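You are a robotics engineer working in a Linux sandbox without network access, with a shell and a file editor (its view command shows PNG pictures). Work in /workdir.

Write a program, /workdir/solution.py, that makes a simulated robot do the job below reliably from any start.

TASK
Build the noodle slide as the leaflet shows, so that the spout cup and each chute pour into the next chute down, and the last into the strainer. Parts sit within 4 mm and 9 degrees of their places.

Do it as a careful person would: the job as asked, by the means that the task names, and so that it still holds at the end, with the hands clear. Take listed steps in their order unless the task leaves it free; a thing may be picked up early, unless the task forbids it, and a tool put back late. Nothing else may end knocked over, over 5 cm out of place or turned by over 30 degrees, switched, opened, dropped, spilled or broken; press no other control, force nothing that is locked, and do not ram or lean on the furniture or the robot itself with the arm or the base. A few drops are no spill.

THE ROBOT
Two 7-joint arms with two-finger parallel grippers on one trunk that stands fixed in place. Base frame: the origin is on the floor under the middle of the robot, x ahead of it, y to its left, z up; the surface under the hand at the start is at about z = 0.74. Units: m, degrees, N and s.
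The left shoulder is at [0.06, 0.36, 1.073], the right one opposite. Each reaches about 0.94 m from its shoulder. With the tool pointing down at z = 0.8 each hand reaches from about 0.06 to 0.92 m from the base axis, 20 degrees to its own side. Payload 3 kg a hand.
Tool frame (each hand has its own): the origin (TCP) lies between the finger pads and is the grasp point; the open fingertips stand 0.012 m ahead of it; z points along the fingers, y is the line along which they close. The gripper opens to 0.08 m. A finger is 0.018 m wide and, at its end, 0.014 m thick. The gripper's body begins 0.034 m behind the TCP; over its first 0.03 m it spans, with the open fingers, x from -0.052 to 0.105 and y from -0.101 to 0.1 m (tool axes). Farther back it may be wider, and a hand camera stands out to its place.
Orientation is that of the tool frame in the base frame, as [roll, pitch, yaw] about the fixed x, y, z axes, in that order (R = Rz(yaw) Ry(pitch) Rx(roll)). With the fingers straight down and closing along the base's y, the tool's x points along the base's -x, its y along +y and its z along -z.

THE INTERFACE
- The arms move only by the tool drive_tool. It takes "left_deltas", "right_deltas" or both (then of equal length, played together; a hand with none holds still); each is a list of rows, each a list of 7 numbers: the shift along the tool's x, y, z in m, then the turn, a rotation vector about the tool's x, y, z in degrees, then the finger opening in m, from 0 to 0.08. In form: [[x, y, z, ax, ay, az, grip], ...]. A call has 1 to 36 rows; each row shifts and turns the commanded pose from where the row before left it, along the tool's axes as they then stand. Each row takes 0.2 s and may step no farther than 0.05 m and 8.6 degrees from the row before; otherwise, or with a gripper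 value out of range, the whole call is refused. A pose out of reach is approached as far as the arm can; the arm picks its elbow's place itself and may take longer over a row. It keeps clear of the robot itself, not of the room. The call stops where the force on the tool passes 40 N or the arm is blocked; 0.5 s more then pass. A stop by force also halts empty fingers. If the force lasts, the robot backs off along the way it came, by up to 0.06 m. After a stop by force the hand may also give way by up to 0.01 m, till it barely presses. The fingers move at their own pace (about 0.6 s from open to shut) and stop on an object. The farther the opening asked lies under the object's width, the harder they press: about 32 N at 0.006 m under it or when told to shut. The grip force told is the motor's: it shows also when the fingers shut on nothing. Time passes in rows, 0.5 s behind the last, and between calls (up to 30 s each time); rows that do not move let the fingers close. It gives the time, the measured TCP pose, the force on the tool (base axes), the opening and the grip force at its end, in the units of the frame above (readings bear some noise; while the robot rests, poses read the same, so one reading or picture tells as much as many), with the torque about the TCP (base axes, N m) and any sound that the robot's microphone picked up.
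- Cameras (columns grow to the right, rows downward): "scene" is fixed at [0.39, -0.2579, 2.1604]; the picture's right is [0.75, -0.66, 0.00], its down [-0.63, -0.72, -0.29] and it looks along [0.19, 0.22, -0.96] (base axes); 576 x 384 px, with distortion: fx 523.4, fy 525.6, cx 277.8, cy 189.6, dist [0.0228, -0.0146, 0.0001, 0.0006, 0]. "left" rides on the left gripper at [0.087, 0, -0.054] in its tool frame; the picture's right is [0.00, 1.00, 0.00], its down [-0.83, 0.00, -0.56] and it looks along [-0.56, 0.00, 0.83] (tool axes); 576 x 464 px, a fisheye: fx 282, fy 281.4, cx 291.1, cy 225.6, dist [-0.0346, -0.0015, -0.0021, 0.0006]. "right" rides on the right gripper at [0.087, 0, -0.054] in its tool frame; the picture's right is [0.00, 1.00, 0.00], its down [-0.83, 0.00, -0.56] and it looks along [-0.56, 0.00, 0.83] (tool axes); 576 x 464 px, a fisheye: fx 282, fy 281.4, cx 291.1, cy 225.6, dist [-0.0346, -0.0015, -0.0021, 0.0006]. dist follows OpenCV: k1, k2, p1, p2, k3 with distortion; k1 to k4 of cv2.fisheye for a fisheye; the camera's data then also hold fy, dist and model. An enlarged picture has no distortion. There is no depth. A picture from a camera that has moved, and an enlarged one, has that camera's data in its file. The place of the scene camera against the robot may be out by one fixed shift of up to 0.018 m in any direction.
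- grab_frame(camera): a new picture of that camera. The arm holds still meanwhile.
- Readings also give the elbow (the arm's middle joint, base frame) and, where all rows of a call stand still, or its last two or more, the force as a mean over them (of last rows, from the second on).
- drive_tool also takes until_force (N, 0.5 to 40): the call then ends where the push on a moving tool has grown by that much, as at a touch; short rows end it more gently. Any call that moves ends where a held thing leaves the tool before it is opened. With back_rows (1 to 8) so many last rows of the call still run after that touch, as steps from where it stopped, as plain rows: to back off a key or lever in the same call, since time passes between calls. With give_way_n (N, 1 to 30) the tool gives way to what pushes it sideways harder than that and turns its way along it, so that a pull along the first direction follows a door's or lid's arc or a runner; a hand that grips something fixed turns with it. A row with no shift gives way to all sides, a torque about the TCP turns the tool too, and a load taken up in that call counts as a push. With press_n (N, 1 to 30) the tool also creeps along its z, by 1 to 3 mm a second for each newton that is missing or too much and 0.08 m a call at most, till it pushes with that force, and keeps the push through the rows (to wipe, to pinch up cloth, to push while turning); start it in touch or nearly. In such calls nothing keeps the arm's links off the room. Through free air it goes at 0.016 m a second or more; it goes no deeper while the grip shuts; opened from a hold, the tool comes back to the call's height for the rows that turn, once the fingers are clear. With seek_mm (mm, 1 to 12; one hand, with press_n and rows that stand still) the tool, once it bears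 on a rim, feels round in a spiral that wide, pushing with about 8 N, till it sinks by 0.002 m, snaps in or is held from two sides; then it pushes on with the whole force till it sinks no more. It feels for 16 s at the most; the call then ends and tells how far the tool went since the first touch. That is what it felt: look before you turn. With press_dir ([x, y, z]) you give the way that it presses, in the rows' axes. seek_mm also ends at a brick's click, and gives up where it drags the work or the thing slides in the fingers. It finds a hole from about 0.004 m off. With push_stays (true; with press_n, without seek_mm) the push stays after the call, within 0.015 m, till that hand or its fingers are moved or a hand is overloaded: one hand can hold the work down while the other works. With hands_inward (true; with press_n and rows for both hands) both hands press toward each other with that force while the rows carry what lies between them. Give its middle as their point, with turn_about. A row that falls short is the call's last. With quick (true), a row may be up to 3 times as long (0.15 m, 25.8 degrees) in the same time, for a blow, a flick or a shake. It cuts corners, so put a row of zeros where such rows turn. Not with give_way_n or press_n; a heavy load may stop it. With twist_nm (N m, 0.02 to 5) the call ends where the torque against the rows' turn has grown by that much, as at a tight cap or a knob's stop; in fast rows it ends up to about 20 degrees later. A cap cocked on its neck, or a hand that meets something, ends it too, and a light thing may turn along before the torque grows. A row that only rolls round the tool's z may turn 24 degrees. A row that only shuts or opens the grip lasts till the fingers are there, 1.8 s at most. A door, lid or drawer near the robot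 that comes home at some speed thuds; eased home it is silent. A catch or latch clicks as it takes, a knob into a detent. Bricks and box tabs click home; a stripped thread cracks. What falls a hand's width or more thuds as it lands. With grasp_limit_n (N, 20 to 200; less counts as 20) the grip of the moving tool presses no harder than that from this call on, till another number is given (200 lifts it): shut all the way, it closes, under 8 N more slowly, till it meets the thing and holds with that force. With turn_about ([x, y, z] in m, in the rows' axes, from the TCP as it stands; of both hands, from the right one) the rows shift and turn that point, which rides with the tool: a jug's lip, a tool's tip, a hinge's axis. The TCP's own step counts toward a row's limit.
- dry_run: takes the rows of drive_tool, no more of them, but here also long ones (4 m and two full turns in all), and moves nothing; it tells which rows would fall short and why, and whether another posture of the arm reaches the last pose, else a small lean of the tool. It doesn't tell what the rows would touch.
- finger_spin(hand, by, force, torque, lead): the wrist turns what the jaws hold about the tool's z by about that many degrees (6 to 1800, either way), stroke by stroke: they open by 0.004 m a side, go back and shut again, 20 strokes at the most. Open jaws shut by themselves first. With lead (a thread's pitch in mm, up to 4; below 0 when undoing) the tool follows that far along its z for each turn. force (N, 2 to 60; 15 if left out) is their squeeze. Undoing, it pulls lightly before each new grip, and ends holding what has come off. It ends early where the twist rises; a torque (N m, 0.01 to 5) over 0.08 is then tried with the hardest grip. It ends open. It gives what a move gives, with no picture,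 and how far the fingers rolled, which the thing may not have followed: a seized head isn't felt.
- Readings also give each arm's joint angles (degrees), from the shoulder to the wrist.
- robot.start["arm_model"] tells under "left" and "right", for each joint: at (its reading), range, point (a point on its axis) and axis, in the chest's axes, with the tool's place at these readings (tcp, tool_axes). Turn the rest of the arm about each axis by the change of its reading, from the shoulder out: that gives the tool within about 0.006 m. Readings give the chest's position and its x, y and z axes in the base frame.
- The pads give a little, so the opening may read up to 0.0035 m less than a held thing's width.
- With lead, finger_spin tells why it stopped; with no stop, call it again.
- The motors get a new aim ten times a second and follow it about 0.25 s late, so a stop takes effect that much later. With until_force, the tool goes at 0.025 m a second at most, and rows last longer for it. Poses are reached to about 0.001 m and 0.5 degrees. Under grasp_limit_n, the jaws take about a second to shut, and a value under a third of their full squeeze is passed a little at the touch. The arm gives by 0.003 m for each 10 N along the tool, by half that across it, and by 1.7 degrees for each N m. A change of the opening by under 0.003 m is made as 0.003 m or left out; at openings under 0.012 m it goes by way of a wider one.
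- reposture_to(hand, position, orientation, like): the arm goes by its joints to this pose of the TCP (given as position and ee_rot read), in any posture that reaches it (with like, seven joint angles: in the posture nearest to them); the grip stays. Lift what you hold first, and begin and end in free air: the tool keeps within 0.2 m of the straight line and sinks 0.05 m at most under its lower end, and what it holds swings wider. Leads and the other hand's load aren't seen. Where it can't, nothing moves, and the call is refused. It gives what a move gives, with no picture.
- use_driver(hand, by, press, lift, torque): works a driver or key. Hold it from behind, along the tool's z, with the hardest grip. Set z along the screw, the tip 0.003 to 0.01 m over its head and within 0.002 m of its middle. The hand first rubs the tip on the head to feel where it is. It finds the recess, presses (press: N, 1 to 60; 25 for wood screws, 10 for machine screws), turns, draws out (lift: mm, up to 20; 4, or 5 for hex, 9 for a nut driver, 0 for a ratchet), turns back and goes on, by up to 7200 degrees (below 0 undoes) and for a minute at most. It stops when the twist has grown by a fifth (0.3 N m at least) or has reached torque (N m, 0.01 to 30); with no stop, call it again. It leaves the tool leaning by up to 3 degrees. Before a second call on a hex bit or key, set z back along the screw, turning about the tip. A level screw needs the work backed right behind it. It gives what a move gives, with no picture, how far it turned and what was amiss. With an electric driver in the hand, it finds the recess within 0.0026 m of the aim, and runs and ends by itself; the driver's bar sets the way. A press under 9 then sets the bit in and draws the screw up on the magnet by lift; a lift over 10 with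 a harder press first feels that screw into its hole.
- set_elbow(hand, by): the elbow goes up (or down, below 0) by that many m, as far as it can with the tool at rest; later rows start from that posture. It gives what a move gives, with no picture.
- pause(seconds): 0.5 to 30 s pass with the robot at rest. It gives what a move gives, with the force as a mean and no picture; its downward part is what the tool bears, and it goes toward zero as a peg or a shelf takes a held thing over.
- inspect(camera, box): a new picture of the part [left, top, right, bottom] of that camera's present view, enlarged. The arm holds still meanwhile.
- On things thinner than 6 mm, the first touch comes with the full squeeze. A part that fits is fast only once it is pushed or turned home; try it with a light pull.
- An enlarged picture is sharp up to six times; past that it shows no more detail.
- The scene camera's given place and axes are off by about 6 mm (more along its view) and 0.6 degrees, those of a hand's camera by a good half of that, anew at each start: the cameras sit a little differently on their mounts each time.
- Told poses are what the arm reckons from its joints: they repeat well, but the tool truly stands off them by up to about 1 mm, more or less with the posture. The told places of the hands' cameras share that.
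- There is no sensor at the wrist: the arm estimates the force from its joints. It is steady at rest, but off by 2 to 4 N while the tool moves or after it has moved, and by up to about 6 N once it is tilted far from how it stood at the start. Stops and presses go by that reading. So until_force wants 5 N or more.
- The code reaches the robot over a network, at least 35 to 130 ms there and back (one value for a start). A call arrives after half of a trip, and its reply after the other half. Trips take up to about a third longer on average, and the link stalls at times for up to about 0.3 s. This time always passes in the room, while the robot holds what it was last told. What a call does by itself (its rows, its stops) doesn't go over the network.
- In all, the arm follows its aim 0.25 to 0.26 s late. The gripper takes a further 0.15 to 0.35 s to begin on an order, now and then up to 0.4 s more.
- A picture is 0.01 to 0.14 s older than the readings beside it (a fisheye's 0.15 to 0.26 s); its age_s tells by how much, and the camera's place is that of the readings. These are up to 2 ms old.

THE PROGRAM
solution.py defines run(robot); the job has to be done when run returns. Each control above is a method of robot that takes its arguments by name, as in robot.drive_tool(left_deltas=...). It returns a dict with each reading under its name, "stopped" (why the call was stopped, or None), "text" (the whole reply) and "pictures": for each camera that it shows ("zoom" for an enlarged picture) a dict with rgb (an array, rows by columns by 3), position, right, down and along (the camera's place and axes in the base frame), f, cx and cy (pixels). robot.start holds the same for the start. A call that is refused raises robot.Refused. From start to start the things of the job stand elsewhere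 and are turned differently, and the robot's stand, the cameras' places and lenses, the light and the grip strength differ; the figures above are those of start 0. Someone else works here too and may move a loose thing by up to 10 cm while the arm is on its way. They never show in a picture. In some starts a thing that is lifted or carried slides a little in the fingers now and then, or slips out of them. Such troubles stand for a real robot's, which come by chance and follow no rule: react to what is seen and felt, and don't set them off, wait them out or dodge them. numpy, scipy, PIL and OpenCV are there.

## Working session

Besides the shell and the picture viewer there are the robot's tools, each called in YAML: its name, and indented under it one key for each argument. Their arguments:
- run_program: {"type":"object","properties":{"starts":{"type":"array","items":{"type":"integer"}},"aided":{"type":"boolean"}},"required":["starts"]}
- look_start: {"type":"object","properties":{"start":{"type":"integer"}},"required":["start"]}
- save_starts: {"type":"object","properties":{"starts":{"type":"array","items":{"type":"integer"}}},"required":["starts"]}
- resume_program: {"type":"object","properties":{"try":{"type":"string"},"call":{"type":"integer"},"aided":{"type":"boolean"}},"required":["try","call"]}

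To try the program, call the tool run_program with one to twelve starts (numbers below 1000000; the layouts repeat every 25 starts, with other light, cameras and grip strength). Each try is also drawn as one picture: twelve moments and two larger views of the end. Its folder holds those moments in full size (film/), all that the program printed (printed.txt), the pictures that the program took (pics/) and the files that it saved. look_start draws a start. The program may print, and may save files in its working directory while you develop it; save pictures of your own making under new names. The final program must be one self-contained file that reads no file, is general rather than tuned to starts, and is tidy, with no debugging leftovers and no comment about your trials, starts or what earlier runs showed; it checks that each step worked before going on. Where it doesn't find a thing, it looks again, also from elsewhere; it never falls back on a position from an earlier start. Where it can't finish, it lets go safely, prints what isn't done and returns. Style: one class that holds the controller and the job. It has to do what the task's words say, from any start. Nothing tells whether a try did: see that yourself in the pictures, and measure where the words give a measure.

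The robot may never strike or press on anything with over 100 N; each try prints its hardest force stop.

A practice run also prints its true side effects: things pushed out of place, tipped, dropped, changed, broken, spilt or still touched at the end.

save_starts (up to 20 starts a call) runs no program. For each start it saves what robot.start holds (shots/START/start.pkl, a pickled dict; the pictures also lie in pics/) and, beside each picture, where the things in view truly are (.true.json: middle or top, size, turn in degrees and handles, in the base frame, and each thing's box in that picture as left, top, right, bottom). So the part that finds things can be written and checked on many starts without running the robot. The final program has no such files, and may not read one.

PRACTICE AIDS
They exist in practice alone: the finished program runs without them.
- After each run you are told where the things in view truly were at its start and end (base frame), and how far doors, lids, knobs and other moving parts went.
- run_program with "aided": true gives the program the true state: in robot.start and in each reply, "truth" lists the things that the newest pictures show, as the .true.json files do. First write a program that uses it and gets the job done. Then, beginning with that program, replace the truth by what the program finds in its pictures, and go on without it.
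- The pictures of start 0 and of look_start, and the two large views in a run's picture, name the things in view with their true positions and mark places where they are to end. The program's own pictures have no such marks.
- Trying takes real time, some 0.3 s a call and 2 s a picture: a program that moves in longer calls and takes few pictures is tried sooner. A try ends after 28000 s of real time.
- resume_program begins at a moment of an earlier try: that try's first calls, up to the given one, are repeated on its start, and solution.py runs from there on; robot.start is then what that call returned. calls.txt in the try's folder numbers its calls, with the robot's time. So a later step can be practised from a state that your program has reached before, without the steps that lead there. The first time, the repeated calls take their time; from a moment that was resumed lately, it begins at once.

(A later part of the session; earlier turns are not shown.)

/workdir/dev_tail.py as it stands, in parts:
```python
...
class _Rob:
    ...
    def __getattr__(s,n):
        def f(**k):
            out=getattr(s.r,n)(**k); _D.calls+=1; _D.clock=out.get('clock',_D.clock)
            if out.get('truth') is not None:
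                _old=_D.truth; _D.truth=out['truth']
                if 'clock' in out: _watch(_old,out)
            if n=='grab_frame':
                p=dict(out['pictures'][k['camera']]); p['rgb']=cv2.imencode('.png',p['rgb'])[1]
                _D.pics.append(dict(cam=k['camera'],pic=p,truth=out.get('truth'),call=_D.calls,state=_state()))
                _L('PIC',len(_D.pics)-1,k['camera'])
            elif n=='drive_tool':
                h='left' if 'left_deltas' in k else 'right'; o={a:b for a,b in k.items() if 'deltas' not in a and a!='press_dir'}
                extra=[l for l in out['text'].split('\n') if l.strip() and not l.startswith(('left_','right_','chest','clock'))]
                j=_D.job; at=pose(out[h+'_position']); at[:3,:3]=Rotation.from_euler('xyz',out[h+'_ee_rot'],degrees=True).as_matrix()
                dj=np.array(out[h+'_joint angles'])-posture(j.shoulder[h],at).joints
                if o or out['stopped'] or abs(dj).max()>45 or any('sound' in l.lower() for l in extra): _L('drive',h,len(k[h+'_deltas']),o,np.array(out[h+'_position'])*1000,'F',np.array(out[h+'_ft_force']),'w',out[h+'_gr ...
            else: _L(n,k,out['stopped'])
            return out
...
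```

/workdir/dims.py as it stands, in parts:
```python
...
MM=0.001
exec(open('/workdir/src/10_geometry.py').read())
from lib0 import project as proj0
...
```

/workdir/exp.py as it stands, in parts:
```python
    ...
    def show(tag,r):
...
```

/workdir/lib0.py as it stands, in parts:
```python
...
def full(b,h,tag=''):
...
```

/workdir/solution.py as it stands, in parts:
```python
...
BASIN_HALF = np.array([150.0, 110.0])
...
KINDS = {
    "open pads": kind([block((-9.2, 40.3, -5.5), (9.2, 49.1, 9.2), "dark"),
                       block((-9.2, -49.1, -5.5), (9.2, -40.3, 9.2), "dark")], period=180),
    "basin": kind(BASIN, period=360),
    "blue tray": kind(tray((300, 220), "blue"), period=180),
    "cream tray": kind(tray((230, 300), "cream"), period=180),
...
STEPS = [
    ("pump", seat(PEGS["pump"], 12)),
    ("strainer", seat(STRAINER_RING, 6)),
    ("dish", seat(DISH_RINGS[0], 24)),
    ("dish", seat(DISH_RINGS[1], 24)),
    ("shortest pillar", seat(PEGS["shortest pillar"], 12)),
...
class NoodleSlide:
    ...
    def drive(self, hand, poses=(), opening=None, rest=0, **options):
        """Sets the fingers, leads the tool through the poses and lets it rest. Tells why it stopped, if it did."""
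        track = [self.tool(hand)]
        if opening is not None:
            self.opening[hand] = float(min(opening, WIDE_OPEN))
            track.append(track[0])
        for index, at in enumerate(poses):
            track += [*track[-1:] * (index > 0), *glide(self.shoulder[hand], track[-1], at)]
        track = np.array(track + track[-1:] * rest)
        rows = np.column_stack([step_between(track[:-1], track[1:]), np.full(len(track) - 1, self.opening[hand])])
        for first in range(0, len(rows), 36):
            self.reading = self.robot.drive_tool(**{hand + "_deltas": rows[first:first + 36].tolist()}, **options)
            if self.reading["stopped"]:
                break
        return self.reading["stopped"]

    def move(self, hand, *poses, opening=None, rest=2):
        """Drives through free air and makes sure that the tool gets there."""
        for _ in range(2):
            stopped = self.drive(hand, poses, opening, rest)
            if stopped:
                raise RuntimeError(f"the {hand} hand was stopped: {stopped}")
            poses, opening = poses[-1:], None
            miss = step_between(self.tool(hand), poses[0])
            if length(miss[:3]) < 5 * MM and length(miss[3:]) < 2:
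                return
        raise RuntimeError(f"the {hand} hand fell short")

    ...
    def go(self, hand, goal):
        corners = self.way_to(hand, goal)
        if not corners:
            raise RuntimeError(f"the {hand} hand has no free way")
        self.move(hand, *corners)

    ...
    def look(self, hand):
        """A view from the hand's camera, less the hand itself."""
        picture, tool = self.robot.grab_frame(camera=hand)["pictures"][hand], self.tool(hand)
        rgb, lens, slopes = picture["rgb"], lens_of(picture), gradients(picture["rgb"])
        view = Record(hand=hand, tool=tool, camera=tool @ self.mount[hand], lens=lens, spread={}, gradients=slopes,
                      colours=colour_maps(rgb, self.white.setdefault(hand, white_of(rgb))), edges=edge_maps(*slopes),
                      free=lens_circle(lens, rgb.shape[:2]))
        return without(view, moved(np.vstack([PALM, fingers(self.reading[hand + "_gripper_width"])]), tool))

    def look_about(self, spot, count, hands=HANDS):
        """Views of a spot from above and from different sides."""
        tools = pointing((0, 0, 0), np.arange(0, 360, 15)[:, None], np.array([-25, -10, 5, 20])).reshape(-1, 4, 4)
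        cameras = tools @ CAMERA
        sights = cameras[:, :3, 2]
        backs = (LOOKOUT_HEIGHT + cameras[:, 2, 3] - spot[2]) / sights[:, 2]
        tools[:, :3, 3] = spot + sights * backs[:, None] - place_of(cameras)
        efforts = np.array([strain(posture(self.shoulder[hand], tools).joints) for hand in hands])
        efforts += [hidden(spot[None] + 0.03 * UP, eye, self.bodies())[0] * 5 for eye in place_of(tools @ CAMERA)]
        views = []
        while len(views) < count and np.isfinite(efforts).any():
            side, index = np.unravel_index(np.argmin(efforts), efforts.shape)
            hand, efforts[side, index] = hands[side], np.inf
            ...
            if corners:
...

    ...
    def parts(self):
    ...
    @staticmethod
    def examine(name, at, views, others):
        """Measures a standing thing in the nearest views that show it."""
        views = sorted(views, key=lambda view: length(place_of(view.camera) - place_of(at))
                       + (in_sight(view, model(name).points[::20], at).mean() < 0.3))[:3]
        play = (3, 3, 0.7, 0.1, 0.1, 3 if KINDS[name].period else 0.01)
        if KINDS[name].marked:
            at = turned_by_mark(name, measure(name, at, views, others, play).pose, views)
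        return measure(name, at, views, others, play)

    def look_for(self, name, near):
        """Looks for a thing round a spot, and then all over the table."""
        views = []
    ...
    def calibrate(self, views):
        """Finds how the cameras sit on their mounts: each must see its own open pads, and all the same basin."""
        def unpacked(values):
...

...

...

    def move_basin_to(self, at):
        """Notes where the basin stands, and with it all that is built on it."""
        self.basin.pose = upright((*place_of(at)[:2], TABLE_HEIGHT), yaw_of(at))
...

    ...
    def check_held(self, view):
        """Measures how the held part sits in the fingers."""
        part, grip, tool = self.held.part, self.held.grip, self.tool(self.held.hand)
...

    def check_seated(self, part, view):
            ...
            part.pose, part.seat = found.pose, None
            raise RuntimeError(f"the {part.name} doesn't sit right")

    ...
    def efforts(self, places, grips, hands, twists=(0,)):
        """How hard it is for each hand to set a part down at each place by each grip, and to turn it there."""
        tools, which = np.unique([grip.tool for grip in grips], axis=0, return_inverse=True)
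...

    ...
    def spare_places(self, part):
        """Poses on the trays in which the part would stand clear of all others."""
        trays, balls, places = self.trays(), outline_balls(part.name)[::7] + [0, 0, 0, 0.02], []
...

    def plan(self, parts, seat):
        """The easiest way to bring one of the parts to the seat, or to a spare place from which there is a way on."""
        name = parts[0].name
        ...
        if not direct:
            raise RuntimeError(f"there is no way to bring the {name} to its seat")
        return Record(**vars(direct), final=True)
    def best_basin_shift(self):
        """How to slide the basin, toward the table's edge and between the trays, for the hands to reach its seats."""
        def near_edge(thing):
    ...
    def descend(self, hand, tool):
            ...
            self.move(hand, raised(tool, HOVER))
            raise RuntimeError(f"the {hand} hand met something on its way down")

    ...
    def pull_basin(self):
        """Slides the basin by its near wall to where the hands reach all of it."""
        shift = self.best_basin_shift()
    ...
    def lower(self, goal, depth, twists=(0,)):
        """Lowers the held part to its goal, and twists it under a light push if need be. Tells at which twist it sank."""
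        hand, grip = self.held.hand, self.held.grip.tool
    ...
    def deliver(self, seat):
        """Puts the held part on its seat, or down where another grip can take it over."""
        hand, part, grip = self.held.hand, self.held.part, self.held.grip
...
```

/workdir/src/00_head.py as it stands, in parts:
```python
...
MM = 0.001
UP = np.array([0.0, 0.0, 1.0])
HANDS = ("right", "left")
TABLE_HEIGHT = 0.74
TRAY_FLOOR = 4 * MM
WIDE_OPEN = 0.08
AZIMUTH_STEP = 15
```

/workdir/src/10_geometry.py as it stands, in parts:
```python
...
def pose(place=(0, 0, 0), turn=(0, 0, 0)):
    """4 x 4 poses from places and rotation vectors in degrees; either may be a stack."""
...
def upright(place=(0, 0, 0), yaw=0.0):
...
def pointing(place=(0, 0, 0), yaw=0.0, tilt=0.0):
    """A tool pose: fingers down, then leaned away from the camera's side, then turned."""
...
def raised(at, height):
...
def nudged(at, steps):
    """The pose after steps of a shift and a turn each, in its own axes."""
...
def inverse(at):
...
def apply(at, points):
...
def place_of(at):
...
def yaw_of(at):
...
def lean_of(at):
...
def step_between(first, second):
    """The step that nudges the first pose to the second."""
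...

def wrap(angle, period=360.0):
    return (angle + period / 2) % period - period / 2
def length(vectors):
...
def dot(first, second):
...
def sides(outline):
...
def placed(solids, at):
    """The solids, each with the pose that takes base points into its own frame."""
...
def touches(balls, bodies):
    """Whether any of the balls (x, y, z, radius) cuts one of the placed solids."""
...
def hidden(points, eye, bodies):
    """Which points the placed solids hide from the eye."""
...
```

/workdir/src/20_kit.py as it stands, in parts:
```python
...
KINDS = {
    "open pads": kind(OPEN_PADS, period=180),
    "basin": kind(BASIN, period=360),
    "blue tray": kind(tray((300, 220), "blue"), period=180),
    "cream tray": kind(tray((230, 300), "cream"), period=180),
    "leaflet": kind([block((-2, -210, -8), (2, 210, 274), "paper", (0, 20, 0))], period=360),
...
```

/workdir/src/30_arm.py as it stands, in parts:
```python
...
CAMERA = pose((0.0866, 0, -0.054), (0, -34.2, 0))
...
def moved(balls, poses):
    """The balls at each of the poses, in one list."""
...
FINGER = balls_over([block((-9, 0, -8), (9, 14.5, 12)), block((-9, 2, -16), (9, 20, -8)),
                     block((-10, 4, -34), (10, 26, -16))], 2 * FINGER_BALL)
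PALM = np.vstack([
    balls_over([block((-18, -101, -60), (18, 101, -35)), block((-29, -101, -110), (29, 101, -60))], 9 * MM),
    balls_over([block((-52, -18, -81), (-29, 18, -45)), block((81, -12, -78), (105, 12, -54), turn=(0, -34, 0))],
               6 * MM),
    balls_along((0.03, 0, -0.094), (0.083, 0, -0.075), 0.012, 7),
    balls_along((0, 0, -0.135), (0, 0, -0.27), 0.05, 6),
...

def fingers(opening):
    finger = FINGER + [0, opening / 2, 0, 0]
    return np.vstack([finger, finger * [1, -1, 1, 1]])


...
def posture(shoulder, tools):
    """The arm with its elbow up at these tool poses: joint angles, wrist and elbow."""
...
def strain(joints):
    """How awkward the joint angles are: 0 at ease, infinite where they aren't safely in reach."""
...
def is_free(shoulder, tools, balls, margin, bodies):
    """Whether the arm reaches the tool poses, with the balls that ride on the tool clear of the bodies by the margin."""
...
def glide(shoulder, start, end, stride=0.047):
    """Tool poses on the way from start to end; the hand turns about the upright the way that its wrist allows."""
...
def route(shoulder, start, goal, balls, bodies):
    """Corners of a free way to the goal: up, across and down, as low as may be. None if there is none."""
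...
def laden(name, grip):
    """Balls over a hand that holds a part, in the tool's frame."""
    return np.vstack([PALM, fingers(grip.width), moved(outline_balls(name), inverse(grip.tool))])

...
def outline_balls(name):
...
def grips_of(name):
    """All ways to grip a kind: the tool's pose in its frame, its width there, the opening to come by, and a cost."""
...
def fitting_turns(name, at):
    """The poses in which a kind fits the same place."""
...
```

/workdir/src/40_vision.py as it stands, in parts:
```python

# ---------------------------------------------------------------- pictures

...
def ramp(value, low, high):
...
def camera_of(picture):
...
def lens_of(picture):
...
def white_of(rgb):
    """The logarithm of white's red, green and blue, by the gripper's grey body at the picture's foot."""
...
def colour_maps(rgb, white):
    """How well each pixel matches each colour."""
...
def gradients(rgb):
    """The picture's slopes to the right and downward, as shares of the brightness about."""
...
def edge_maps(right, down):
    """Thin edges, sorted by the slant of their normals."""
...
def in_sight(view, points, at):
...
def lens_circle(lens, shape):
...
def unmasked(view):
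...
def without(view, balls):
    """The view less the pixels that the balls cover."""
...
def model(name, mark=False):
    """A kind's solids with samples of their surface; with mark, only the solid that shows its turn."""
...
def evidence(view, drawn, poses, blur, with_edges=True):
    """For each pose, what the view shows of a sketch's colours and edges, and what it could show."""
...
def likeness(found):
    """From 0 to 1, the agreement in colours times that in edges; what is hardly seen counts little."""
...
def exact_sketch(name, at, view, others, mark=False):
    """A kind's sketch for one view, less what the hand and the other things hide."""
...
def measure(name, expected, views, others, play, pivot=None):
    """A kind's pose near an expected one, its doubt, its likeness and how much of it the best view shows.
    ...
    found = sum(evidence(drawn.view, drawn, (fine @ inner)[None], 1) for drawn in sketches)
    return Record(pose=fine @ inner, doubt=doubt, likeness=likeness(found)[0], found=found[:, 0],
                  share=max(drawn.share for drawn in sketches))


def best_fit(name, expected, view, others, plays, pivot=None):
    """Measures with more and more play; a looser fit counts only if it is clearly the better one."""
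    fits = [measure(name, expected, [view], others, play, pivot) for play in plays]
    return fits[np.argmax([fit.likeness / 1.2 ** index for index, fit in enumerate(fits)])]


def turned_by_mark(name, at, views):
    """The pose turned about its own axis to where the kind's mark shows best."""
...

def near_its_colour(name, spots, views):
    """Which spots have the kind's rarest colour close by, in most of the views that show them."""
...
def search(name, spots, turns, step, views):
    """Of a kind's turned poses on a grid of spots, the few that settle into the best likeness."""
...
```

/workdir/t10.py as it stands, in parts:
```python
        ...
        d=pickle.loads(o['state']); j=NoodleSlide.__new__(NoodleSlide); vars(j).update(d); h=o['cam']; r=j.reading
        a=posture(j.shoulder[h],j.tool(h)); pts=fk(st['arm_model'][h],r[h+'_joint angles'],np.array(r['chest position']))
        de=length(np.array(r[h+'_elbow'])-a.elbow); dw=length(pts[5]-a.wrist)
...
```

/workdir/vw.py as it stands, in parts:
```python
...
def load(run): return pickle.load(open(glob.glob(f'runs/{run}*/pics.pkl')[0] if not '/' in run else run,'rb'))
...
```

```bash
cd /workdir && for f in runs/020*/log.txt; do echo $f $(grep -h "!!MOVED noodle basin\|best_basin" $f | cut -c1-75 | sed 's/  */ /g' | tr '\n' '|'); done; python3 - <<'E'
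import pickle,numpy as np
for s in range(25):
    st=pickle.load(open(f'shots/{s}/start.pkl','rb')); print(s,st['left_position'],st['right_position'],np.round(st['left_ee_rot']),end=' | ' if s%2==0 else '\n')
E
```

```text
runs/020_start1/log.txt
runs/020_start10/log.txt
runs/020_start11/log.txt 18 35.8 101 best_basin_shift [-109.9 0. 0. ] cpu 1.1| 24 77.5 165 !!MOVED noodle basin [-109. 0. 0.] to [0.676, -0.0|
runs/020_start12/log.txt 18 34.4 119 best_basin_shift [-124.1 -30. 0. ] cpu 1.7| 24 77.8 183 !!MOVED noodle basin [-124. -30. 0.] to [0.628, 0.05|
runs/020_start13/log.txt
runs/020_start14/log.txt 18 34.2 101 best_basin_shift [-155.5 30. 0. ] cpu 1.2| 24 77.8 161 !!MOVED noodle basin [-154. 29. 0.] to [0.682, -0.0|
runs/020_start2/log.txt 18 33.8 108 best_basin_shift [-94.4 15. 0. ] cpu 1.4| 24 75.2 161 !!MOVED noodle basin [-94. 15. 0.] to [0.673, 0.027, |
runs/020_start3/log.txt 18 33.3 112 best_basin_shift [-90.4 45. 0. ] cpu 2.2| 24 74.6 165 !!MOVED noodle basin [-90. 43. 0.] to [0.737, 0.042, |
runs/020_start5/log.txt
runs/020_start7/log.txt
runs/020_start8/log.txt 18 33.5 121 best_basin_shift [-139.3 0. 0. ] cpu 1.0| 24 78.4 177 !!MOVED noodle basin [-139. -1. 0.] to [0.633, -0.0|
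runs/020_start9/log.txt 18 34.5 120 best_basin_shift [-78. 0. 0.] cpu 1.3| 24 76.3 167 !!MOVED noodle basin [-78. -1. 0.] to [0.672, 0.014, |
0 [0.4477, 0.2824, 1.0421] [0.6541, -0.1684, 1.0035] [-180.    0. -180.] | 1 [0.4703, 0.2661, 1.0838] [0.4066, -0.0575, 1.0772] [180.   0. 180.]
2 [0.5737, 0.2418, 1.0079] [0.6076, -0.2401, 1.0561] [-180.   -0. -180.] | 3 [0.5718, 0.3182, 0.9877] [0.5389, -0.1907, 0.9884] [180.   0. 180.]
4 [0.5667, 0.1997, 1.0436] [0.5991, -0.3444, 1.048] [-180.    0.  180.] | 5 [0.6318, 0.1017, 1.0729] [0.48, -0.3236, 1.0689] [ 180.    0. -180.]
6 [0.6556, 0.228, 0.9922] [0.5395, -0.1945, 1.0565] [180.   0. 180.] | 7 [0.5952, 0.3123, 1.0547] [0.4941, -0.1501, 1.048] [180.   0. 180.]
8 [0.5012, 0.1692, 0.9912] [0.6107, -0.2709, 1.0336] [-180.   -0. -180.] | 9 [0.6153, 0.2643, 1.0086] [0.6111, -0.2652, 1.0019] [180.   0. 180.]
10 [0.5953, 0.1439, 1.0748] [0.467, -0.2755, 1.0858] [180.   0. 180.] | 11 [0.5378, 0.1345, 1.0072] [0.5687, -0.3139, 1.0286] [180.   0. 180.]
12 [0.5393, 0.3307, 1.0869] [0.5007, -0.1767, 1.0356] [-180.    0. -180.] | 13 [0.5235, 0.1818, 1.0117] [0.5944, -0.2965, 0.9969] [-180.    0.  180.]
14 [0.5732, 0.2333, 1.0751] [0.5514, -0.2852, 1.0158] [180.   0. 180.] | 15 [0.5063, 0.2289, 1.0697] [0.5858, -0.1345, 1.0428] [ 180.    0. -180.]
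16 [0.598, 0.3237, 0.9909] [0.5805, -0.2091, 1.0253] [180.   0. 180.] | 17 [0.5806, 0.3678, 1.0678] [0.4764, -0.2004, 0.9826] [-180.    0. -180.]
18 [0.5751, 0.2185, 1.0762] [0.4908, -0.1884, 1.0885] [180.  -0. 180.] | 19 [0.5123, 0.2235, 1.0725] [0.5862, -0.2104, 1.0646] [-180.    0.  180.]
20 [0.63, 0.1548, 1.0782] [0.5574, -0.252, 1.0507] [ 180.    0. -180.] | 21 [0.6142, 0.2713, 0.9849] [0.5786, -0.2466, 1.078] [ 180.    0. -180.]
22 [0.5578, 0.1374, 1.0708] [0.4927, -0.35, 0.9861] [ 180.    0. -180.] | 23 [0.5879, 0.2172, 1.0173] [0.4642, -0.2739, 1.0143] [180.   0. 180.]
24 [0.6098, 0.309, 0.9984] [0.5812, -0.1442, 1.0508] [-180.    0.  180.] | 
```

```bash
cd /workdir && cp -r src src_old3 && python3 - <<'E'
import re
p='src/40_vision.py'; s=open(p).read()
s=s.replace('''def best_fit(name, expected, view, others, plays, pivot=None):
    """Measures with more and more play; a looser fit counts only if it is clearly the better one."""
    fits = [measure(name, expected, [view], others, play, pivot) for play in plays]
    return fits[np.argmax([fit.likeness / 1.2 ** index for index, fit in enumerate(fits)])]
''','''def best_fit(name, expected, views, others, plays, pivot=None):
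    """Measures with more and more play; a looser fit counts only if it is clearly the better one."""
    fits = [measure(name, expected, views, others, play, pivot) for play in plays]
    return fits[np.argmax([fit.likeness / 1.2 ** index for index, fit in enumerate(fits)])]


def is_gone(name, at, view, others):
    """Whether one of a kind's colours is plainly missing from where the view should show it."""
    shown, possible = evidence(view, exact_sketch(name, at, view, others), at[None], 2, with_edges=False)[:, 0]
    return (shown < 0.15 * possible - 4).any()
''')
s=s.replace('''    return Record(pose=fine @ inner, doubt=doubt, likeness=likeness(found)[0], found=found[:, 0],
                  share=max(drawn.share for drawn in sketches))''','''    return Record(pose=fine @ inner, doubt=doubt, likeness=likeness(found)[0],
                  share=max(drawn.share for drawn in sketches))''')
open(p,'w').write(s)
E
cat > src/50_job.py <<'E'


# ---------------------------------------------------------------- the job

HOVER = 50 * MM
DETOUR_EFFORT = 5.0
LIKE_ENOUGH = 0.2
# Poses of the left hand as (x, y, z, yaw, tilt); the right hand's are their mirror images.
PARKING = (0.4, 0.38, 1.1, 0, 0)
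LOOKOUTS = ((0.62, 0.36, 1.02, -50, 5), (0.56, 0.2, 1.04, 0, 0), (0.6, 0.02, 1.0, 55, 10))
# Plays, from firm to loose, of the basin, of a part in the fingers and of a part on its seat.
BASIN_PLAYS = ((1.5, 1.5, 1, 0.1, 0.1, 0.5), (8, 8, 1, 0.1, 0.1, 3))
HELD_PLAYS = ((1.2, 0.7, 1.2, 0.3, 1.5, 0.7), (3, 0.7, 3, 0.7, 5, 1), (8, 0.7, 8, 1, 14, 1.5))
SEATED_PLAYS = ((1.5, 1.5, 1, 1, 1, 2), (3, 3, 3, 6, 6, 4), (8, 8, 7, 12, 12, 10))


class NoodleSlide:
    """The controller and the job. Whatever doesn't work raises RuntimeError, and is taken up anew.

    Each thing has a pose, which is None while it is missing, and once it is built in, a seat on the basin.
    """

    def __init__(self, robot):
        start = robot.start
        self.robot, self.reading = robot, start
        self.shoulder = {hand: np.add(start["chest position"], start["arm_model"][hand]["point"][0]) for hand in HANDS}
        self.mount = {hand: inverse(self.tool(hand)) @ camera_of(start["pictures"][hand]) for hand in HANDS}
        self.opening = dict.fromkeys(HANDS, WIDE_OPEN)
        self.white = {}
        largest_first = sorted((name for name, _ in STEPS), key=lambda name: -model(name).size)
        self.things = [Record(name=name, pose=None, seat=None, last_seen=TABLE_MIDDLE, detours=0)
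                       for name in ["basin", "blue tray", "cream tray", "leaflet", *largest_first]]
        self.basin, self.trays, self.parts = self.things[0], self.things[1:3], self.things[4:]
        self.held = None
        self.slide_in_doubt = False

    # ------------------------------------------------------------ what stands where

    def known(self, things, but=()):
        return [thing for thing in things if thing.pose is not None and not any(thing is other for other in but)]

    def solids(self, but=()):
        """The solids of all things that are known."""
        return [body for thing in self.known(self.things, but) for body in placed(KINDS[thing.name].solids, thing.pose)]

    def obstacles(self, but=()):
        """All that a hand has to keep clear of."""
        wall = max([NEAREST_WALL] + [tray.pose[1, 3] + WALL_BEYOND_TRAY for tray in self.known(self.trays)])
        return self.solids([*but, self.held and self.held.part]) + placed(WALL, pose((0, wall, 0)))

    def built(self):
        """The parts that are built in, highest first."""
        return sorted((part for part in self.parts if part.seat is not None), key=lambda part: -part.seat[2, 3])

    def top_of_tower(self, seat):
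        """The highest part that is built over the same peg or ring as the seat, if there is one."""
        return next((part for part in self.built() if np.allclose(part.seat[:2, 3], seat[:2, 3])), None)

    def open_steps(self):
        return [(name, seat) for name, seat in STEPS
                if not any(np.allclose(place_of(part.seat), place_of(seat)) for part in self.built())]

    def note_basin(self, at):
        """Notes where the basin stands, and with it all that is built on it."""
        self.basin.pose = upright((*place_of(at)[:2], TABLE_HEIGHT), yaw_of(at))
        for part in self.built():
            part.pose = self.basin.pose @ part.seat

    @staticmethod
    def note_missing(thing):
        thing.last_seen, thing.pose, thing.seat = place_of(thing.pose)[:2], None, None

    def floor_under(self, spots):
        """The height at which a part would stand on each spot."""
        heights = np.full(len(spots), TABLE_HEIGHT)
        for thing in self.known([self.basin, *self.trays]):
            shell = KINDS[thing.name].solids[0]
            heights[(abs(apply(inverse(thing.pose), spots))[:, :2] < shell.high[:2]).all(1)] += shell.outline[-1, 1]
        return heights

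    # ------------------------------------------------------------ moving

    def tool(self, hand):
        at = pose(self.reading[hand + "_position"])
        at[:3, :3] = Rotation.from_euler("xyz", self.reading[hand + "_ee_rot"], degrees=True).as_matrix()
        return at

    def gap(self, hand):
        return self.reading[hand + "_gripper_width"]

    def command(self, control, **arguments):
        """Gives the robot one order, and follows the held part by the readings."""
        try:
            self.reading = control(**arguments)
        except self.robot.Refused as refusal:
            raise RuntimeError(f"the robot refused: {refusal}") from refusal
        if self.held:
            hand, part, grip = self.held.hand, self.held.part, self.held.grip
            part.pose = self.tool(hand) @ inverse(grip.tool)
            if self.gap(hand) < grip.width - 6 * MM or "left the tool" in (self.reading["stopped"] or ""):
                self.note_missing(part)
                self.let_go(hand, grip.opening)
                raise RuntimeError(f"the {part.name} slipped out of the fingers")

    def drive(self, hand, poses=(), opening=None, rest=0, **options):
        """Sets the fingers, leads the tool through the poses and lets it rest. Tells why it stopped, if it did."""
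        track = [self.tool(hand)]
        if opening is not None:
            self.opening[hand] = float(min(opening, WIDE_OPEN))
            track.append(track[0])
        for index, at in enumerate(poses):
            track += [*track[-1:] * (index > 0), *glide(self.shoulder[hand], track[-1], at)]
        track = np.array(track + track[-1:] * rest)
        rows = np.column_stack([step_between(track[:-1], track[1:]), np.full(len(track) - 1, self.opening[hand])])
        for first in range(0, len(rows), 36):
            self.command(self.robot.drive_tool, **{hand + "_deltas": rows[first:first + 36].tolist()}, **options)
            if self.reading["stopped"]:
                break
        return self.reading["stopped"]

    def move(self, hand, *poses, opening=None, rest=2):
        """Drives through free air and makes sure that the tool gets there."""
        for _ in range(2):
            stopped = self.drive(hand, poses, opening, rest)
            if stopped:
                raise RuntimeError(f"the {hand} hand was stopped: {stopped}")
            poses, opening = poses[-1:], None
            miss = step_between(self.tool(hand), poses[0])
            if length(miss[:3]) < 5 * MM and length(miss[3:]) < 2:
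                return
        raise RuntimeError(f"the {hand} hand fell short")

    def raise_elbow(self, hand):
        """Keeps the forearm where the planning takes it to be."""
        if length(self.reading[hand + "_elbow"] - posture(self.shoulder[hand], self.tool(hand)).elbow) > 0.07:
            self.command(self.robot.set_elbow, hand=hand, by=0.1)

    def way_to(self, hand, goal):
        holding = self.held and self.held.hand == hand
        balls = laden(self.held.part.name, self.held.grip) if holding else hand_balls(self.opening[hand])
        return route(self.shoulder[hand], self.tool(hand), goal, balls, self.obstacles())

    def go(self, hand, goal):
        """Takes a free way to the goal; a hand that is hemmed in rises a little."""
        corners = self.way_to(hand, goal)
        if not corners:
            if self.tool(hand)[2, 3] < PARKING[2]:
                self.drive(hand, [raised(self.tool(hand), HOVER)], until_force=8)
            raise RuntimeError(f"the {hand} hand has no free way")
        self.move(hand, *corners)

    @staticmethod
    def station(hand, x, y, z, yaw, tilt):
        side = 1 if hand == "left" else -1
        return pointing((x, side * y, z), side * yaw, tilt)

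    def park(self, hand):
        parking = self.station(hand, *PARKING)
        miss = step_between(self.tool(hand), parking)
        if length(miss[:3]) > 0.02 or length(miss[3:]) > 10:
            self.go(hand, parking)

    def make_room(self, hand):
        self.park(HANDS[1 - HANDS.index(hand)])

    # ------------------------------------------------------------ finding

    def look(self, hand):
        """A view from the hand's camera, less the hand itself."""
        picture, tool = self.robot.grab_frame(camera=hand)["pictures"][hand], self.tool(hand)
        rgb, lens, slopes = picture["rgb"], lens_of(picture), gradients(picture["rgb"])
        view = Record(hand=hand, tool=tool, camera=tool @ self.mount[hand], lens=lens, spread={}, gradients=slopes,
                      colours=colour_maps(rgb, self.white.setdefault(hand, white_of(rgb))), edges=edge_maps(*slopes),
                      free=lens_circle(lens, rgb.shape[:2]))
        return without(view, moved(hand_balls(self.gap(hand)), tool))

    def look_about(self, spot, count, hands=HANDS):
        """Views of a spot from above and from different sides."""
        tools = pointing((0, 0, 0), np.arange(0, 360, 15)[:, None], np.array([-25, -10, 5, 20])).reshape(-1, 4, 4)
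        cameras = tools @ CAMERA
        sights = cameras[:, :3, 2]
        tools[:, :3, 3] = spot + sights * ((0.22 + cameras[:, 2, 3]) / sights[:, 2])[:, None] - place_of(cameras)
        efforts = np.array([strain(posture(self.shoulder[hand], tools).joints) for hand in hands])
        solids = self.solids()
        efforts += [hidden(spot[None] + 0.03 * UP, eye, solids)[0] * 5 for eye in place_of(tools @ CAMERA)]
        views = []
        while len(views) < count and np.isfinite(efforts).any():
            side, index = np.unravel_index(np.argmin(efforts), efforts.shape)
            hand, efforts[side, index] = hands[side], np.inf
            self.make_room(hand)
            corners = self.way_to(hand, tools[index])
            if corners:
                self.move(hand, *corners)
                views.append(self.look(hand))
                efforts += 4 * ramp(dot(sights, sights[index]), 0.75, 1.0) + 0.5
                efforts[side] -= 0.5
        return views

    def find(self, thing, views):
        """Searches the views for a missing thing. Tells whether it is found."""
        shape, period = model(thing.name), KINDS[thing.name].period
        step = float(np.clip(shape.size / 20, 5 * MM, 20 * MM))
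        spots = np.stack(np.meshgrid(np.arange(0.48, 1.15, step), np.arange(-0.8, 0.8, step), TABLE_HEIGHT), -1)
        spots = spots.reshape(-1, 3)
        if KINDS[thing.name].holds:
            spots[:, 2] = self.floor_under(spots)
        carried = self.built() if thing is self.basin else []
        unexplained = views
        for part in self.known(self.parts, carried):
            spots = spots[length(spots - place_of(part.pose)) > 0.02]
            unexplained = [without(view, moved(outline_balls(part.name), part.pose)) for view in unexplained]
        count = int(np.radians(period) * shape.size / 2.5 / step) + 1 if period > 90 else 1
        turns = upright(yaw=np.arange(count) * period / count)
        found = [examine(thing.name, at, views, self.solids(carried))
                 for at in search(thing.name, spots, turns, step, unexplained)]
        best = max(found, key=lambda each: each.likeness, default=None)
        if best and best.likeness > LIKE_ENOUGH:
            thing.pose = best.pose
        return thing.pose is not None

    def look_for(self, thing):
        """Looks for a thing round where it was last seen, and then all over the table."""
        views = []
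        for spot in (thing.last_seen, *(TABLE_MIDDLE + [0, aside] for aside in (0, -0.35, 0.35))):
            views += self.look_about(np.array([*spot, TABLE_HEIGHT + 0.02]), 2)
            if self.find(thing, views):
                return
        raise RuntimeError(f"the {thing.name} isn't to be seen")

    def calibrate(self, views):
        """Finds how the cameras sit on their mounts: each must see its own open pads, and all the same basin."""
        def unpacked(values):
            *mounts, basin = nudged(given, values.reshape(3, 6) * [MM, MM, MM, 1, 1, 1])
            return dict(zip(HANDS, mounts)), basin

        def misfits(values):
            mounts, basin = unpacked(values)
            steps = [step_between(basin if name == "basin" else view.tool, view.tool @ mounts[view.hand] @ at)
                     for (name, view), at in zip(sightings, seen)]
            return np.concatenate([*map(np.dot, weights, steps),
                                   values / ([5, 5, 5, 0.5, 0.5, 0.5] * 2 + [50, 50, 0.5, 0.02, 0.02, 50])])

        given = np.array([*self.mount.values(), self.basin.pose])
        sightings = [("open pads", view) for view in views]
        sightings += [("basin", view) for view in views if in_sight(view, model("basin").points, given[2]).mean() > 0.6]
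        for play in ((8, 8, 6, 0.7, 0.7, 2), (3, 3, 3, 0.7, 0.7, 0.7), (3, 3, 3, 0.7, 0.7, 0.7)):
            seen, weights = [], []
            for name, view in sightings:
                expected, scatter = (self.basin.pose, 0.6 * MM) if name == "basin" else (view.tool, 0.2 * MM)
                found = measure(name, expected, [view if name == "basin" else unmasked(view)], [], play, expected)
                seen.append(inverse(view.camera) @ found.pose)
                weights.append(inverse(np.linalg.cholesky(found.doubt / 4 + np.diag([scatter] * 3 + [0.04] * 3) ** 2)))
            self.mount, basin = unpacked(least_squares(misfits, np.zeros(18), loss="soft_l1").x)
            self.note_basin(basin)
            for view in views:
                view.camera = view.tool @ self.mount[view.hand]

    def survey(self):
        """Looks over the table with both cameras, and finds what they show."""
        views = []
        for hand in HANDS:
            self.make_room(hand)
            for lookout in LOOKOUTS:
                self.go(hand, self.station(hand, *lookout))
                views.append(self.look(hand))
            if self.basin.pose is None and not self.find(self.basin, views):
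                self.look_for(self.basin)
            views += self.look_about(place_of(self.basin.pose) + 0.02 * UP, 1, (hand,))
        self.note_basin(self.basin.pose)
        self.calibrate(views)
        for thing in self.things[1:]:
            self.find(thing, views)

    # ------------------------------------------------------------ checking

    def watch(self, view):
        """Makes sure that the basin and the parts haven't left their places, as far as the view shows them."""
        for thing in self.known([self.basin, *self.parts], [self.held and self.held.part]):
            if is_gone(thing.name, thing.pose, view, self.solids([thing])):
                if thing is self.basin or thing.seat is not None:
                    self.slide_in_doubt = True
                else:
                    self.note_missing(thing)
                raise RuntimeError(f"the {thing.name} isn't where it was")

    def check_basin(self, views):
        """Measures the basin anew, if the views show enough of it, and tells its pose as they show it."""
        found = best_fit("basin", self.basin.pose, views, self.solids([self.basin]), BASIN_PLAYS)
        if found.likeness < 0.75 * LIKE_ENOUGH:
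            return self.basin.pose
        self.note_basin(found.pose)
        return found.pose

    def check_loose(self, part, view):
        """Measures a loose part anew."""
        found = examine(part.name, part.pose, [view], self.solids([part]))
        if found.likeness < LIKE_ENOUGH / 2:
            self.note_missing(part)
            raise RuntimeError(f"the {part.name} isn't where it was")
        part.pose = upright((*place_of(found.pose)[:2], part.pose[2, 3]), yaw_of(found.pose))

    def check_held(self, view):
        """Measures how the held part sits in the fingers."""
        part = self.held.part
        found = best_fit(part.name, part.pose, [view], [], HELD_PLAYS, view.tool)
        part.pose, self.held.grip.tool = found.pose, inverse(found.pose) @ view.tool

    def check_seated(self, part, views):
        """Makes sure that a built part sits in its place, and tells its pose as the views show it."""
        middle = upright(apply(part.pose, model(part.name).middle)[0])
        found = best_fit(part.name, part.pose, views, self.solids([part]), SEATED_PLAYS, middle)
        if found.likeness < 0.75 * LIKE_ENOUGH:
            if found.share < 0.5:
                return part.pose
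            self.note_missing(part)
            raise RuntimeError(f"the {part.name} has left its seat")
        miss = step_between(middle, found.pose @ inverse(part.pose) @ middle)
        if length(miss[:3]) > 3.5 * MM or lean_of(found.pose) > 6.5 or KINDS[part.name].period and abs(miss[5]) > 8:
            part.pose, part.seat = found.pose, None
            raise RuntimeError(f"the {part.name} doesn't sit right")
        return found.pose

    def check_slide(self):
        """Looks the slide over from several sides: the top of each tower tells whether it stands right."""
        views = self.look_about(place_of(self.basin.pose) + 0.08 * UP, 3)
        if measure("basin", self.basin.pose, views, self.solids([self.basin]), BASIN_PLAYS[1]).likeness < LIKE_ENOUGH:
            self.note_missing(self.basin)
            if not self.find(self.basin, views):
                self.look_for(self.basin)
            self.note_basin(self.basin.pose)
        self.check_basin(views)
        for part in self.built():
            if part is self.top_of_tower(part.seat):
                self.check_seated(part, views)
        self.slide_in_doubt = False

    def catch_up(self):
        """Finds all things that are missing."""
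        for thing in self.things:
            if thing.pose is None:
                self.look_for(thing)
        if self.slide_in_doubt:
            self.check_slide()

    # ------------------------------------------------------------ planning

    def efforts(self, places, grips, hands, twists=(0,)):
        """How hard it is for each hand to set a part down at each place by each grip, and to turn it there."""
        tools, which = np.unique([grip.tool for grip in grips], axis=0, return_inverse=True)
        stops = np.array([upright(HOVER * UP), *upright(yaw=np.unique(np.linspace(min(twists), max(twists), 3)))])
        tools = places[:, None] @ stops[:, None, None] @ tools
        strains = np.array([strain(posture(self.shoulder[hand], tools).joints).max(0) for hand in hands])
        return strains[..., which.ravel()] + [grip.cost / 2 for grip in grips]

    def ways(self, part, start, ends, twists, surcharge=0.0):
        """Ways to bring a part from the start (None: from the hand that holds it) to one of the ends, easiest first."""
        def fits(place, turns):
            key = (hand, grip.opening, turns, np.round(place @ grip.tool + 1e-9, 4).tobytes())
            if key not in tested:
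                places = [*raised(place, np.linspace(0, HOVER, 5)), *place @ upright(yaw=turns)]
                tested[key] = is_free(self.shoulder[hand], places @ grip.tool, hand_balls(grip.opening), MM, obstacles)
            return tested[key]

        obstacles, tested, routes_left = self.obstacles([part]), {}, 8
        hands, grips = ((self.held.hand,), [self.held.grip]) if start is None else (HANDS, grips_of(part.name))
        efforts = self.efforts(ends, grips, hands, twists) + surcharge
        if start is not None:
            efforts += self.efforts(start[None], grips, hands)
        for index in np.argsort(efforts, axis=None)[:np.isfinite(efforts).sum()]:
            side, which_end, which_grip = np.unravel_index(index, efforts.shape)
            hand, end, grip = hands[side], ends[which_end], grips[which_grip]
            if routes_left and (start is None or fits(start, (0,))) and fits(end, twists):
                lifted = self.tool(hand) if start is None else raised(start @ grip.tool, HOVER)
                goal, routes_left = raised(end @ grip.tool, HOVER), routes_left - 1
                corners = route(self.shoulder[hand], lifted, goal, laden(part.name, grip), obstacles)
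                if corners:
                    yield Record(part=part, hand=hand, grip=grip, end=end, corners=corners, effort=efforts.flat[index])

    def spare_places(self, part):
        """Poses on the trays in which the part would stand clear of all others."""
        balls, places = outline_balls(part.name)[::7] + [0, 0, 0, 0.02], []
        chance, others = np.random.default_rng(0), self.obstacles([part, *self.trays])
        for tray in self.trays:
            spots = chance.uniform(-1, 1, (1500, 3)) * (KINDS[tray.name].solids[0].high - 0.04) * [1, 1, 0]
            tried = raised(tray.pose, TRAY_FLOOR) @ upright(spots, chance.uniform(0, 360, len(spots)))
            places += islice((at for at in tried if not touches(moved(balls, at), others)), 90)
        return np.reshape(places, (-1, 4, 4))

    def plan(self, parts, seat):
        """The easiest way to bring one of the parts to the seat, or to a spare place from which there is a way on."""
        name = parts[0].name
        twists, goals, grips = KINDS[name].twists, fitting_turns(name, self.basin.pose @ seat), grips_of(name)
        starts = [(part, None if self.held else part.pose) for part in parts]
        ways = [way for part, start in starts for way in islice(self.ways(part, start, goals, twists), 1)]
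        direct = min(ways, key=lambda way: way.effort, default=None)
        if direct and (self.held or direct.part.detours or direct.effort < DETOUR_EFFORT):
            return Record(**vars(direct), final=True)
        last_leg = self.efforts(goals, grips, HANDS, twists).min(1, keepdims=True)
        for part, start in starts:
            places = self.spare_places(part)
            onward = (self.efforts(places, grips, HANDS) + last_leg).min((0, 2))[:, None] + DETOUR_EFFORT
            for way in self.ways(part, start, places, (0,), onward):
                if direct and direct.effort < way.effort:
                    break
                if any(self.ways(part, way.end, goals, twists)):
                    return Record(**vars(way), final=False)
        if not direct:
            raise RuntimeError(f"there is no way to bring the {name} to its seat")
        return Record(**vars(direct), final=True)

    def best_basin_shift(self):
        """How to slide the basin, toward the table's edge and between the trays, for the hands to reach its seats."""
        def near_edge(thing):
            return apply(thing.pose, model(thing.name).points)[:, 0].min()

        def effort(shift):
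            if shift.any() and touches(moved(rim, pose(np.outer([0.3, 0.6, 1], shift)) @ self.basin.pose), others):
                return np.inf
            total = 8 * length(shift)
            for name, seat in STEPS:
                hand = HANDS[int(np.mean([part.pose[1, 3] for part in self.parts if part.name == name]) > 0)]
                goals = fitting_turns(name, pose(shift) @ self.basin.pose @ seat)[:4 if KINDS[name].period else 1]
                total += min(self.efforts(goals, grips_of(name), (hand,), KINDS[name].twists[:3]).min(), 8)
            return total

        rim = outline_balls("basin")[::9] + [0, 0, 0, 0.01]
        others = self.solids([thing for thing in self.things if thing.name in ("basin", "leaflet")])
        most = near_edge(self.basin) - min(map(near_edge, self.trays)) + 0.02
        return min((np.array([-pull, aside, 0]) for pull in np.linspace(0, max(most, 0), 4)
                    for aside in np.arange(-4, 5) * 0.015), key=effort)

    # ------------------------------------------------------------ handling

    def hover(self, hand, tool, opening):
        """Brings the empty hand over a pose, and gives its view from there."""
        self.make_room(hand)
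        self.opening[hand] = min(opening, WIDE_OPEN)
        self.go(hand, raised(tool, HOVER))
        self.raise_elbow(hand)
        view = self.look(hand)
        self.watch(view)
        return view

    def grasp(self, hand, tool, width):
        """Lowers the hovering hand to a pose close under it, and shuts it on something of this width."""
        if not is_near(raised(tool, HOVER), self.tool(hand)):
            raise RuntimeError("the grip has to be planned anew")
        opening = self.opening[hand]
        if self.drive(hand, [raised(tool, HOVER - 3 * MM), tool], until_force=7):
            self.move(hand, raised(tool, HOVER))
            raise RuntimeError(f"the {hand} hand met something on its way down")
        self.drive(hand, opening=0, rest=1)
        if abs(self.gap(hand) - width) > 4 * MM:
            self.let_go(hand, opening)
            raise RuntimeError(f"the {hand} hand didn't get its grip")

    def let_go(self, hand, opening):
        self.held = None
        self.move(hand, raised(self.tool(hand), HOVER), opening=opening)

    def pull_basin(self):
        """Slides the basin by its near wall to where the hands reach all of it."""
        self.catch_up()
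        shift = self.best_basin_shift()
        if not shift.any():
            return
        square = upright(yaw=wrap(yaw_of(self.basin.pose), 90) - yaw_of(self.basin.pose))
        grips = square @ pointing((1.5 * MM - BASIN_HALF @ abs(square[:2, 0]) * MM, 0, 28 * MM), np.array([-90, 90]))
        efforts = np.array([strain(posture(self.shoulder[hand], self.basin.pose @ grips).joints) for hand in HANDS])
        side, index = np.unravel_index(np.argmin(efforts), efforts.shape)
        hand, grip = HANDS[side], grips[index]
        self.check_basin([self.hover(hand, self.basin.pose @ grip, 22 * MM)])
        self.grasp(hand, self.basin.pose @ grip, 3 * MM)
        self.drive(hand, [pose(shift) @ self.tool(hand)], until_force=25)
        self.note_basin(self.tool(hand) @ inverse(grip))
        self.let_go(hand, 18 * MM)
        self.check_basin([self.look(hand)])

    def fetch(self, name, seat):
        """Picks a loose part of this kind up, by a grip that will bring it on. One that is in the basin goes first."""
        loose = [part for part in self.parts if part.name == name and part.seat is None]
        astray = [part for part in loose if length((place_of(part.pose) - place_of(self.basin.pose))[:2]) < 0.15]
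        way = self.plan(astray or loose, seat)
        part, hand, grip = way.part, way.hand, way.grip
        self.check_loose(part, self.hover(hand, part.pose @ grip.tool, grip.opening))
        self.grasp(hand, part.pose @ grip.tool, grip.width)
        askew = step_between(part.pose @ grip.tool, self.tool(hand)) * [1, 0, 1, 0, 1, 0]
        self.held = Record(hand=hand, part=part, grip=Record(**{**vars(grip), "tool": nudged(grip.tool, askew)}))
        self.move(hand, raised(self.tool(hand), HOVER), rest=0)

    def lower(self, goal, depth=0.0, twists=(0,)):
        """Lowers the held part to its goal, and twists it under a light push if need be. Tells at which twist it sank."""
        def height():
            return part.pose[2, 3] - goal[2, 3]

        hand, part, grip = self.held.hand, self.held.part, self.held.grip.tool
        if not is_near(raised(goal @ grip, HOVER), self.tool(hand)):
            raise RuntimeError("the way down has to be planned anew")
        push = {"press_n": 7, "press_dir": (-UP @ (goal @ grip)[:3, :3]).tolist()}
        self.move(hand, raised(goal, depth + 5 * MM) @ grip, rest=1)
        self.drive(hand, [raised(goal, -3 * MM) @ grip], until_force=6)
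        for before, twist in zip((0, *twists), twists):
            if height() > 0.6 * depth and twist != before:
                self.drive(hand, [part.pose @ upright(yaw=twist - before) @ grip], rest=1, **push)
            if 1.5 * MM < height() < 0.7 * depth:
                self.drive(hand, rest=4, **push)
            if height() < max(0.4 * depth, 3 * MM):
                return twist
        self.move(hand, raised(self.tool(hand), HOVER - height()))
        raise RuntimeError(f"the {part.name} didn't sink into its place")

    def carry(self, way):
        """Carries the held part to over the end of its way, and gives the view from there."""
        self.move(way.hand, *way.corners)
        self.raise_elbow(way.hand)
        view = self.look(way.hand)
        self.check_held(view)
        self.watch(view)
        return view

    def set_down(self, way):
        """Sets the held part down at a spare place."""
        self.carry(way)
        self.lower(way.end)
        self.let_go(way.hand, way.grip.opening)
        way.part.pose, way.part.detours = way.end, way.part.detours + 1

    def put_aside(self):
        self.make_room(self.held.hand)
        way = next(self.ways(self.held.part, None, self.spare_places(self.held.part), (0,)), None)
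        if not way:
            raise RuntimeError(f"there is no room for the {self.held.part.name}")
        self.set_down(way)

    def deliver(self, seat):
        """Puts the held part on its seat, or down where another grip can take it over."""
        hand, part, kind_of_part = self.held.hand, self.held.part, KINDS[self.held.part.name]
        self.make_room(hand)
        way = self.plan([part], seat)
        if not way.final:
            return self.set_down(way)
        seat, support = inverse(self.basin.pose) @ way.end, self.top_of_tower(seat)
        view = self.carry(way)
        goal = self.check_basin([view]) @ seat
        if support:
            goal[:3, 3] = place_of(self.check_seated(support, [view]) @ inverse(support.seat) @ seat)
        twist = self.lower(goal, kind_of_part.depth, kind_of_part.twists)
        part.seat = seat @ upright(yaw=twist)
        self.let_go(hand, way.grip.opening)
        self.note_basin(self.basin.pose)
        view = self.look(hand)
        self.check_basin([view])
        self.check_seated(part, [view])

    # ------------------------------------------------------------ the whole

    def build(self):
        """Takes the leaflet's open steps in their order, and looks the finished slide over."""
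        for _ in range(3 * len(STEPS)):
            self.catch_up()
            if not self.open_steps():
                return self.check_slide()
            name, seat = self.open_steps()[0]
            if self.held and self.held.part.name != name:
                self.put_aside()
            if not self.held:
                self.fetch(name, seat)
            self.deliver(seat)
        raise RuntimeError("the work doesn't get on")

    def withdraw(self):
        """Sets down what is still held, and takes both hands away."""
        if self.held and not self.persist(self.put_aside, 2) and self.held:
            hand = self.held.hand
            self.drive(hand, [raised(self.tool(hand), TABLE_HEIGHT - self.held.part.pose[2, 3])], until_force=6)
            self.let_go(hand, WIDE_OPEN)
        for hand in HANDS:
            self.park(hand)

    @staticmethod
    def persist(action, tries):
        """Takes an action up anew until it has worked. Tells whether it has."""
        for _ in range(tries):
            try:
                action()
                return True
            except RuntimeError as trouble:
                print(f"Trouble: {trouble}.")
        return False

    def run(self):
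        done = self.persist(self.survey, 3) and self.persist(self.pull_basin, 5) and self.persist(self.build, 20)
        self.persist(self.withdraw, 4)
        if done:
            print("The noodle slide is built.")
        else:
            print("Not done:", ", ".join(name for name, _ in self.open_steps()) or "the last check")


def run(robot):
    NoodleSlide(robot).run()
E
python3 - <<'E'
p='/workdir/src/40_vision.py'; s=open(p).read()
s=s.replace('''def near_its_colour(name, spots, views):''','''def examine(name, at, views, others):
    """Measures a standing thing in the nearest views that show it."""
    views = sorted(views, key=lambda view: length(place_of(view.camera) - place_of(at))
                   + (in_sight(view, model(name).points[::20], at).mean() < 0.3))[:3]
    play = (3, 3, 0.7, 0.1, 0.1, 3 if KINDS[name].period else 0.01)
    if KINDS[name].marked:
        at = turned_by_mark(name, measure(name, at, views, others, play).pose, views)
    return measure(name, at, views, others, play)


def near_its_colour(name, spots, views):''')
open(p,'w').write(s)
p='/workdir/src/30_arm.py'; s=open(p).read()
s=s.replace('''def fingers(opening):
    finger = FINGER + [0, opening / 2, 0, 0]
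    return np.vstack([finger, finger * [1, -1, 1, 1]])
''','''def hand_balls(opening):
    finger = FINGER + [0, opening / 2, 0, 0]
    return np.vstack([PALM, finger, finger * [1, -1, 1, 1]])
''')
s=s.replace("np.vstack([PALM, fingers(grip.width), moved(","np.vstack([hand_balls(grip.width), moved(")
open(p,'w').write(s)
p='/workdir/src/10_geometry.py'; s=open(p).read()
s=s.replace('''def wrap(angle, period=360.0):''','''def is_near(first, second):
    step = step_between(first, second)
    return length(step[:3]) < 12 * MM and length(step[3:]) < 10


def wrap(angle, period=360.0):''')
open(p,'w').write(s)
p='/workdir/src/00_head.py'; s=open(p).read()
s=s.replace('''TABLE_HEIGHT = 0.74
''','''TABLE_HEIGHT = 0.74
TABLE_MIDDLE = np.array([0.72, 0.0])
''')
open(p,'w').write(s)
E
grep -n "fingers(" src/*.py; sed -n 1,200p runs/020_start9/log.txt | grep -n "drive" | head -8 | cut -c1-200
```

```text
30:  22   71.3   156  drive right 4 {'until_force': 7} [641.4  18.8 767.8] F [-1.  -0.6  0.4] w 0.0219 stop: None [] 
32:  24   76.3   167  drive right 2 {'until_force': 25} [563.6  18.7 768.1] F [ 2.6 -0.4 -3.8] w 0.0031 stop: None [] 
38:  29   85.5   199    drive right 4 {'until_force': 7} [ 885.9 -357.9  782.3] F [ 1.2 -0.6  0.2] w 0.0621 stop: None [] 
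45:  35   95.1   257     drive right 1 {'until_force': 6} [679.9 125.3 805.3] F [ 1.8 -2.9 -0.1] w 0.0444 stop: force [] 
46:  36   96.1   259     drive right 2 {'press_n': 7} [679.5 125.2 805.8] F [-0.2 -0.9  4.3] w 0.0444 stop: None [] 
47:  37   97.0   261     drive right 2 {'press_n': 7} [679.9 125.7 806.4] F [-1.9 -2.2  5.9] w 0.0444 stop: None [] 
48:  38   98.0   263     drive right 2 {'press_n': 7} [679.7 125.7 806.8] F [-0.6 -2.8  7.1] w 0.0444 stop: None [] 
49:  39   99.0   265     drive right 2 {'press_n': 7} [680.  125.8 807.1] F [ 0.8 -1.5  6.7] w 0.0442 stop: None [] 
```

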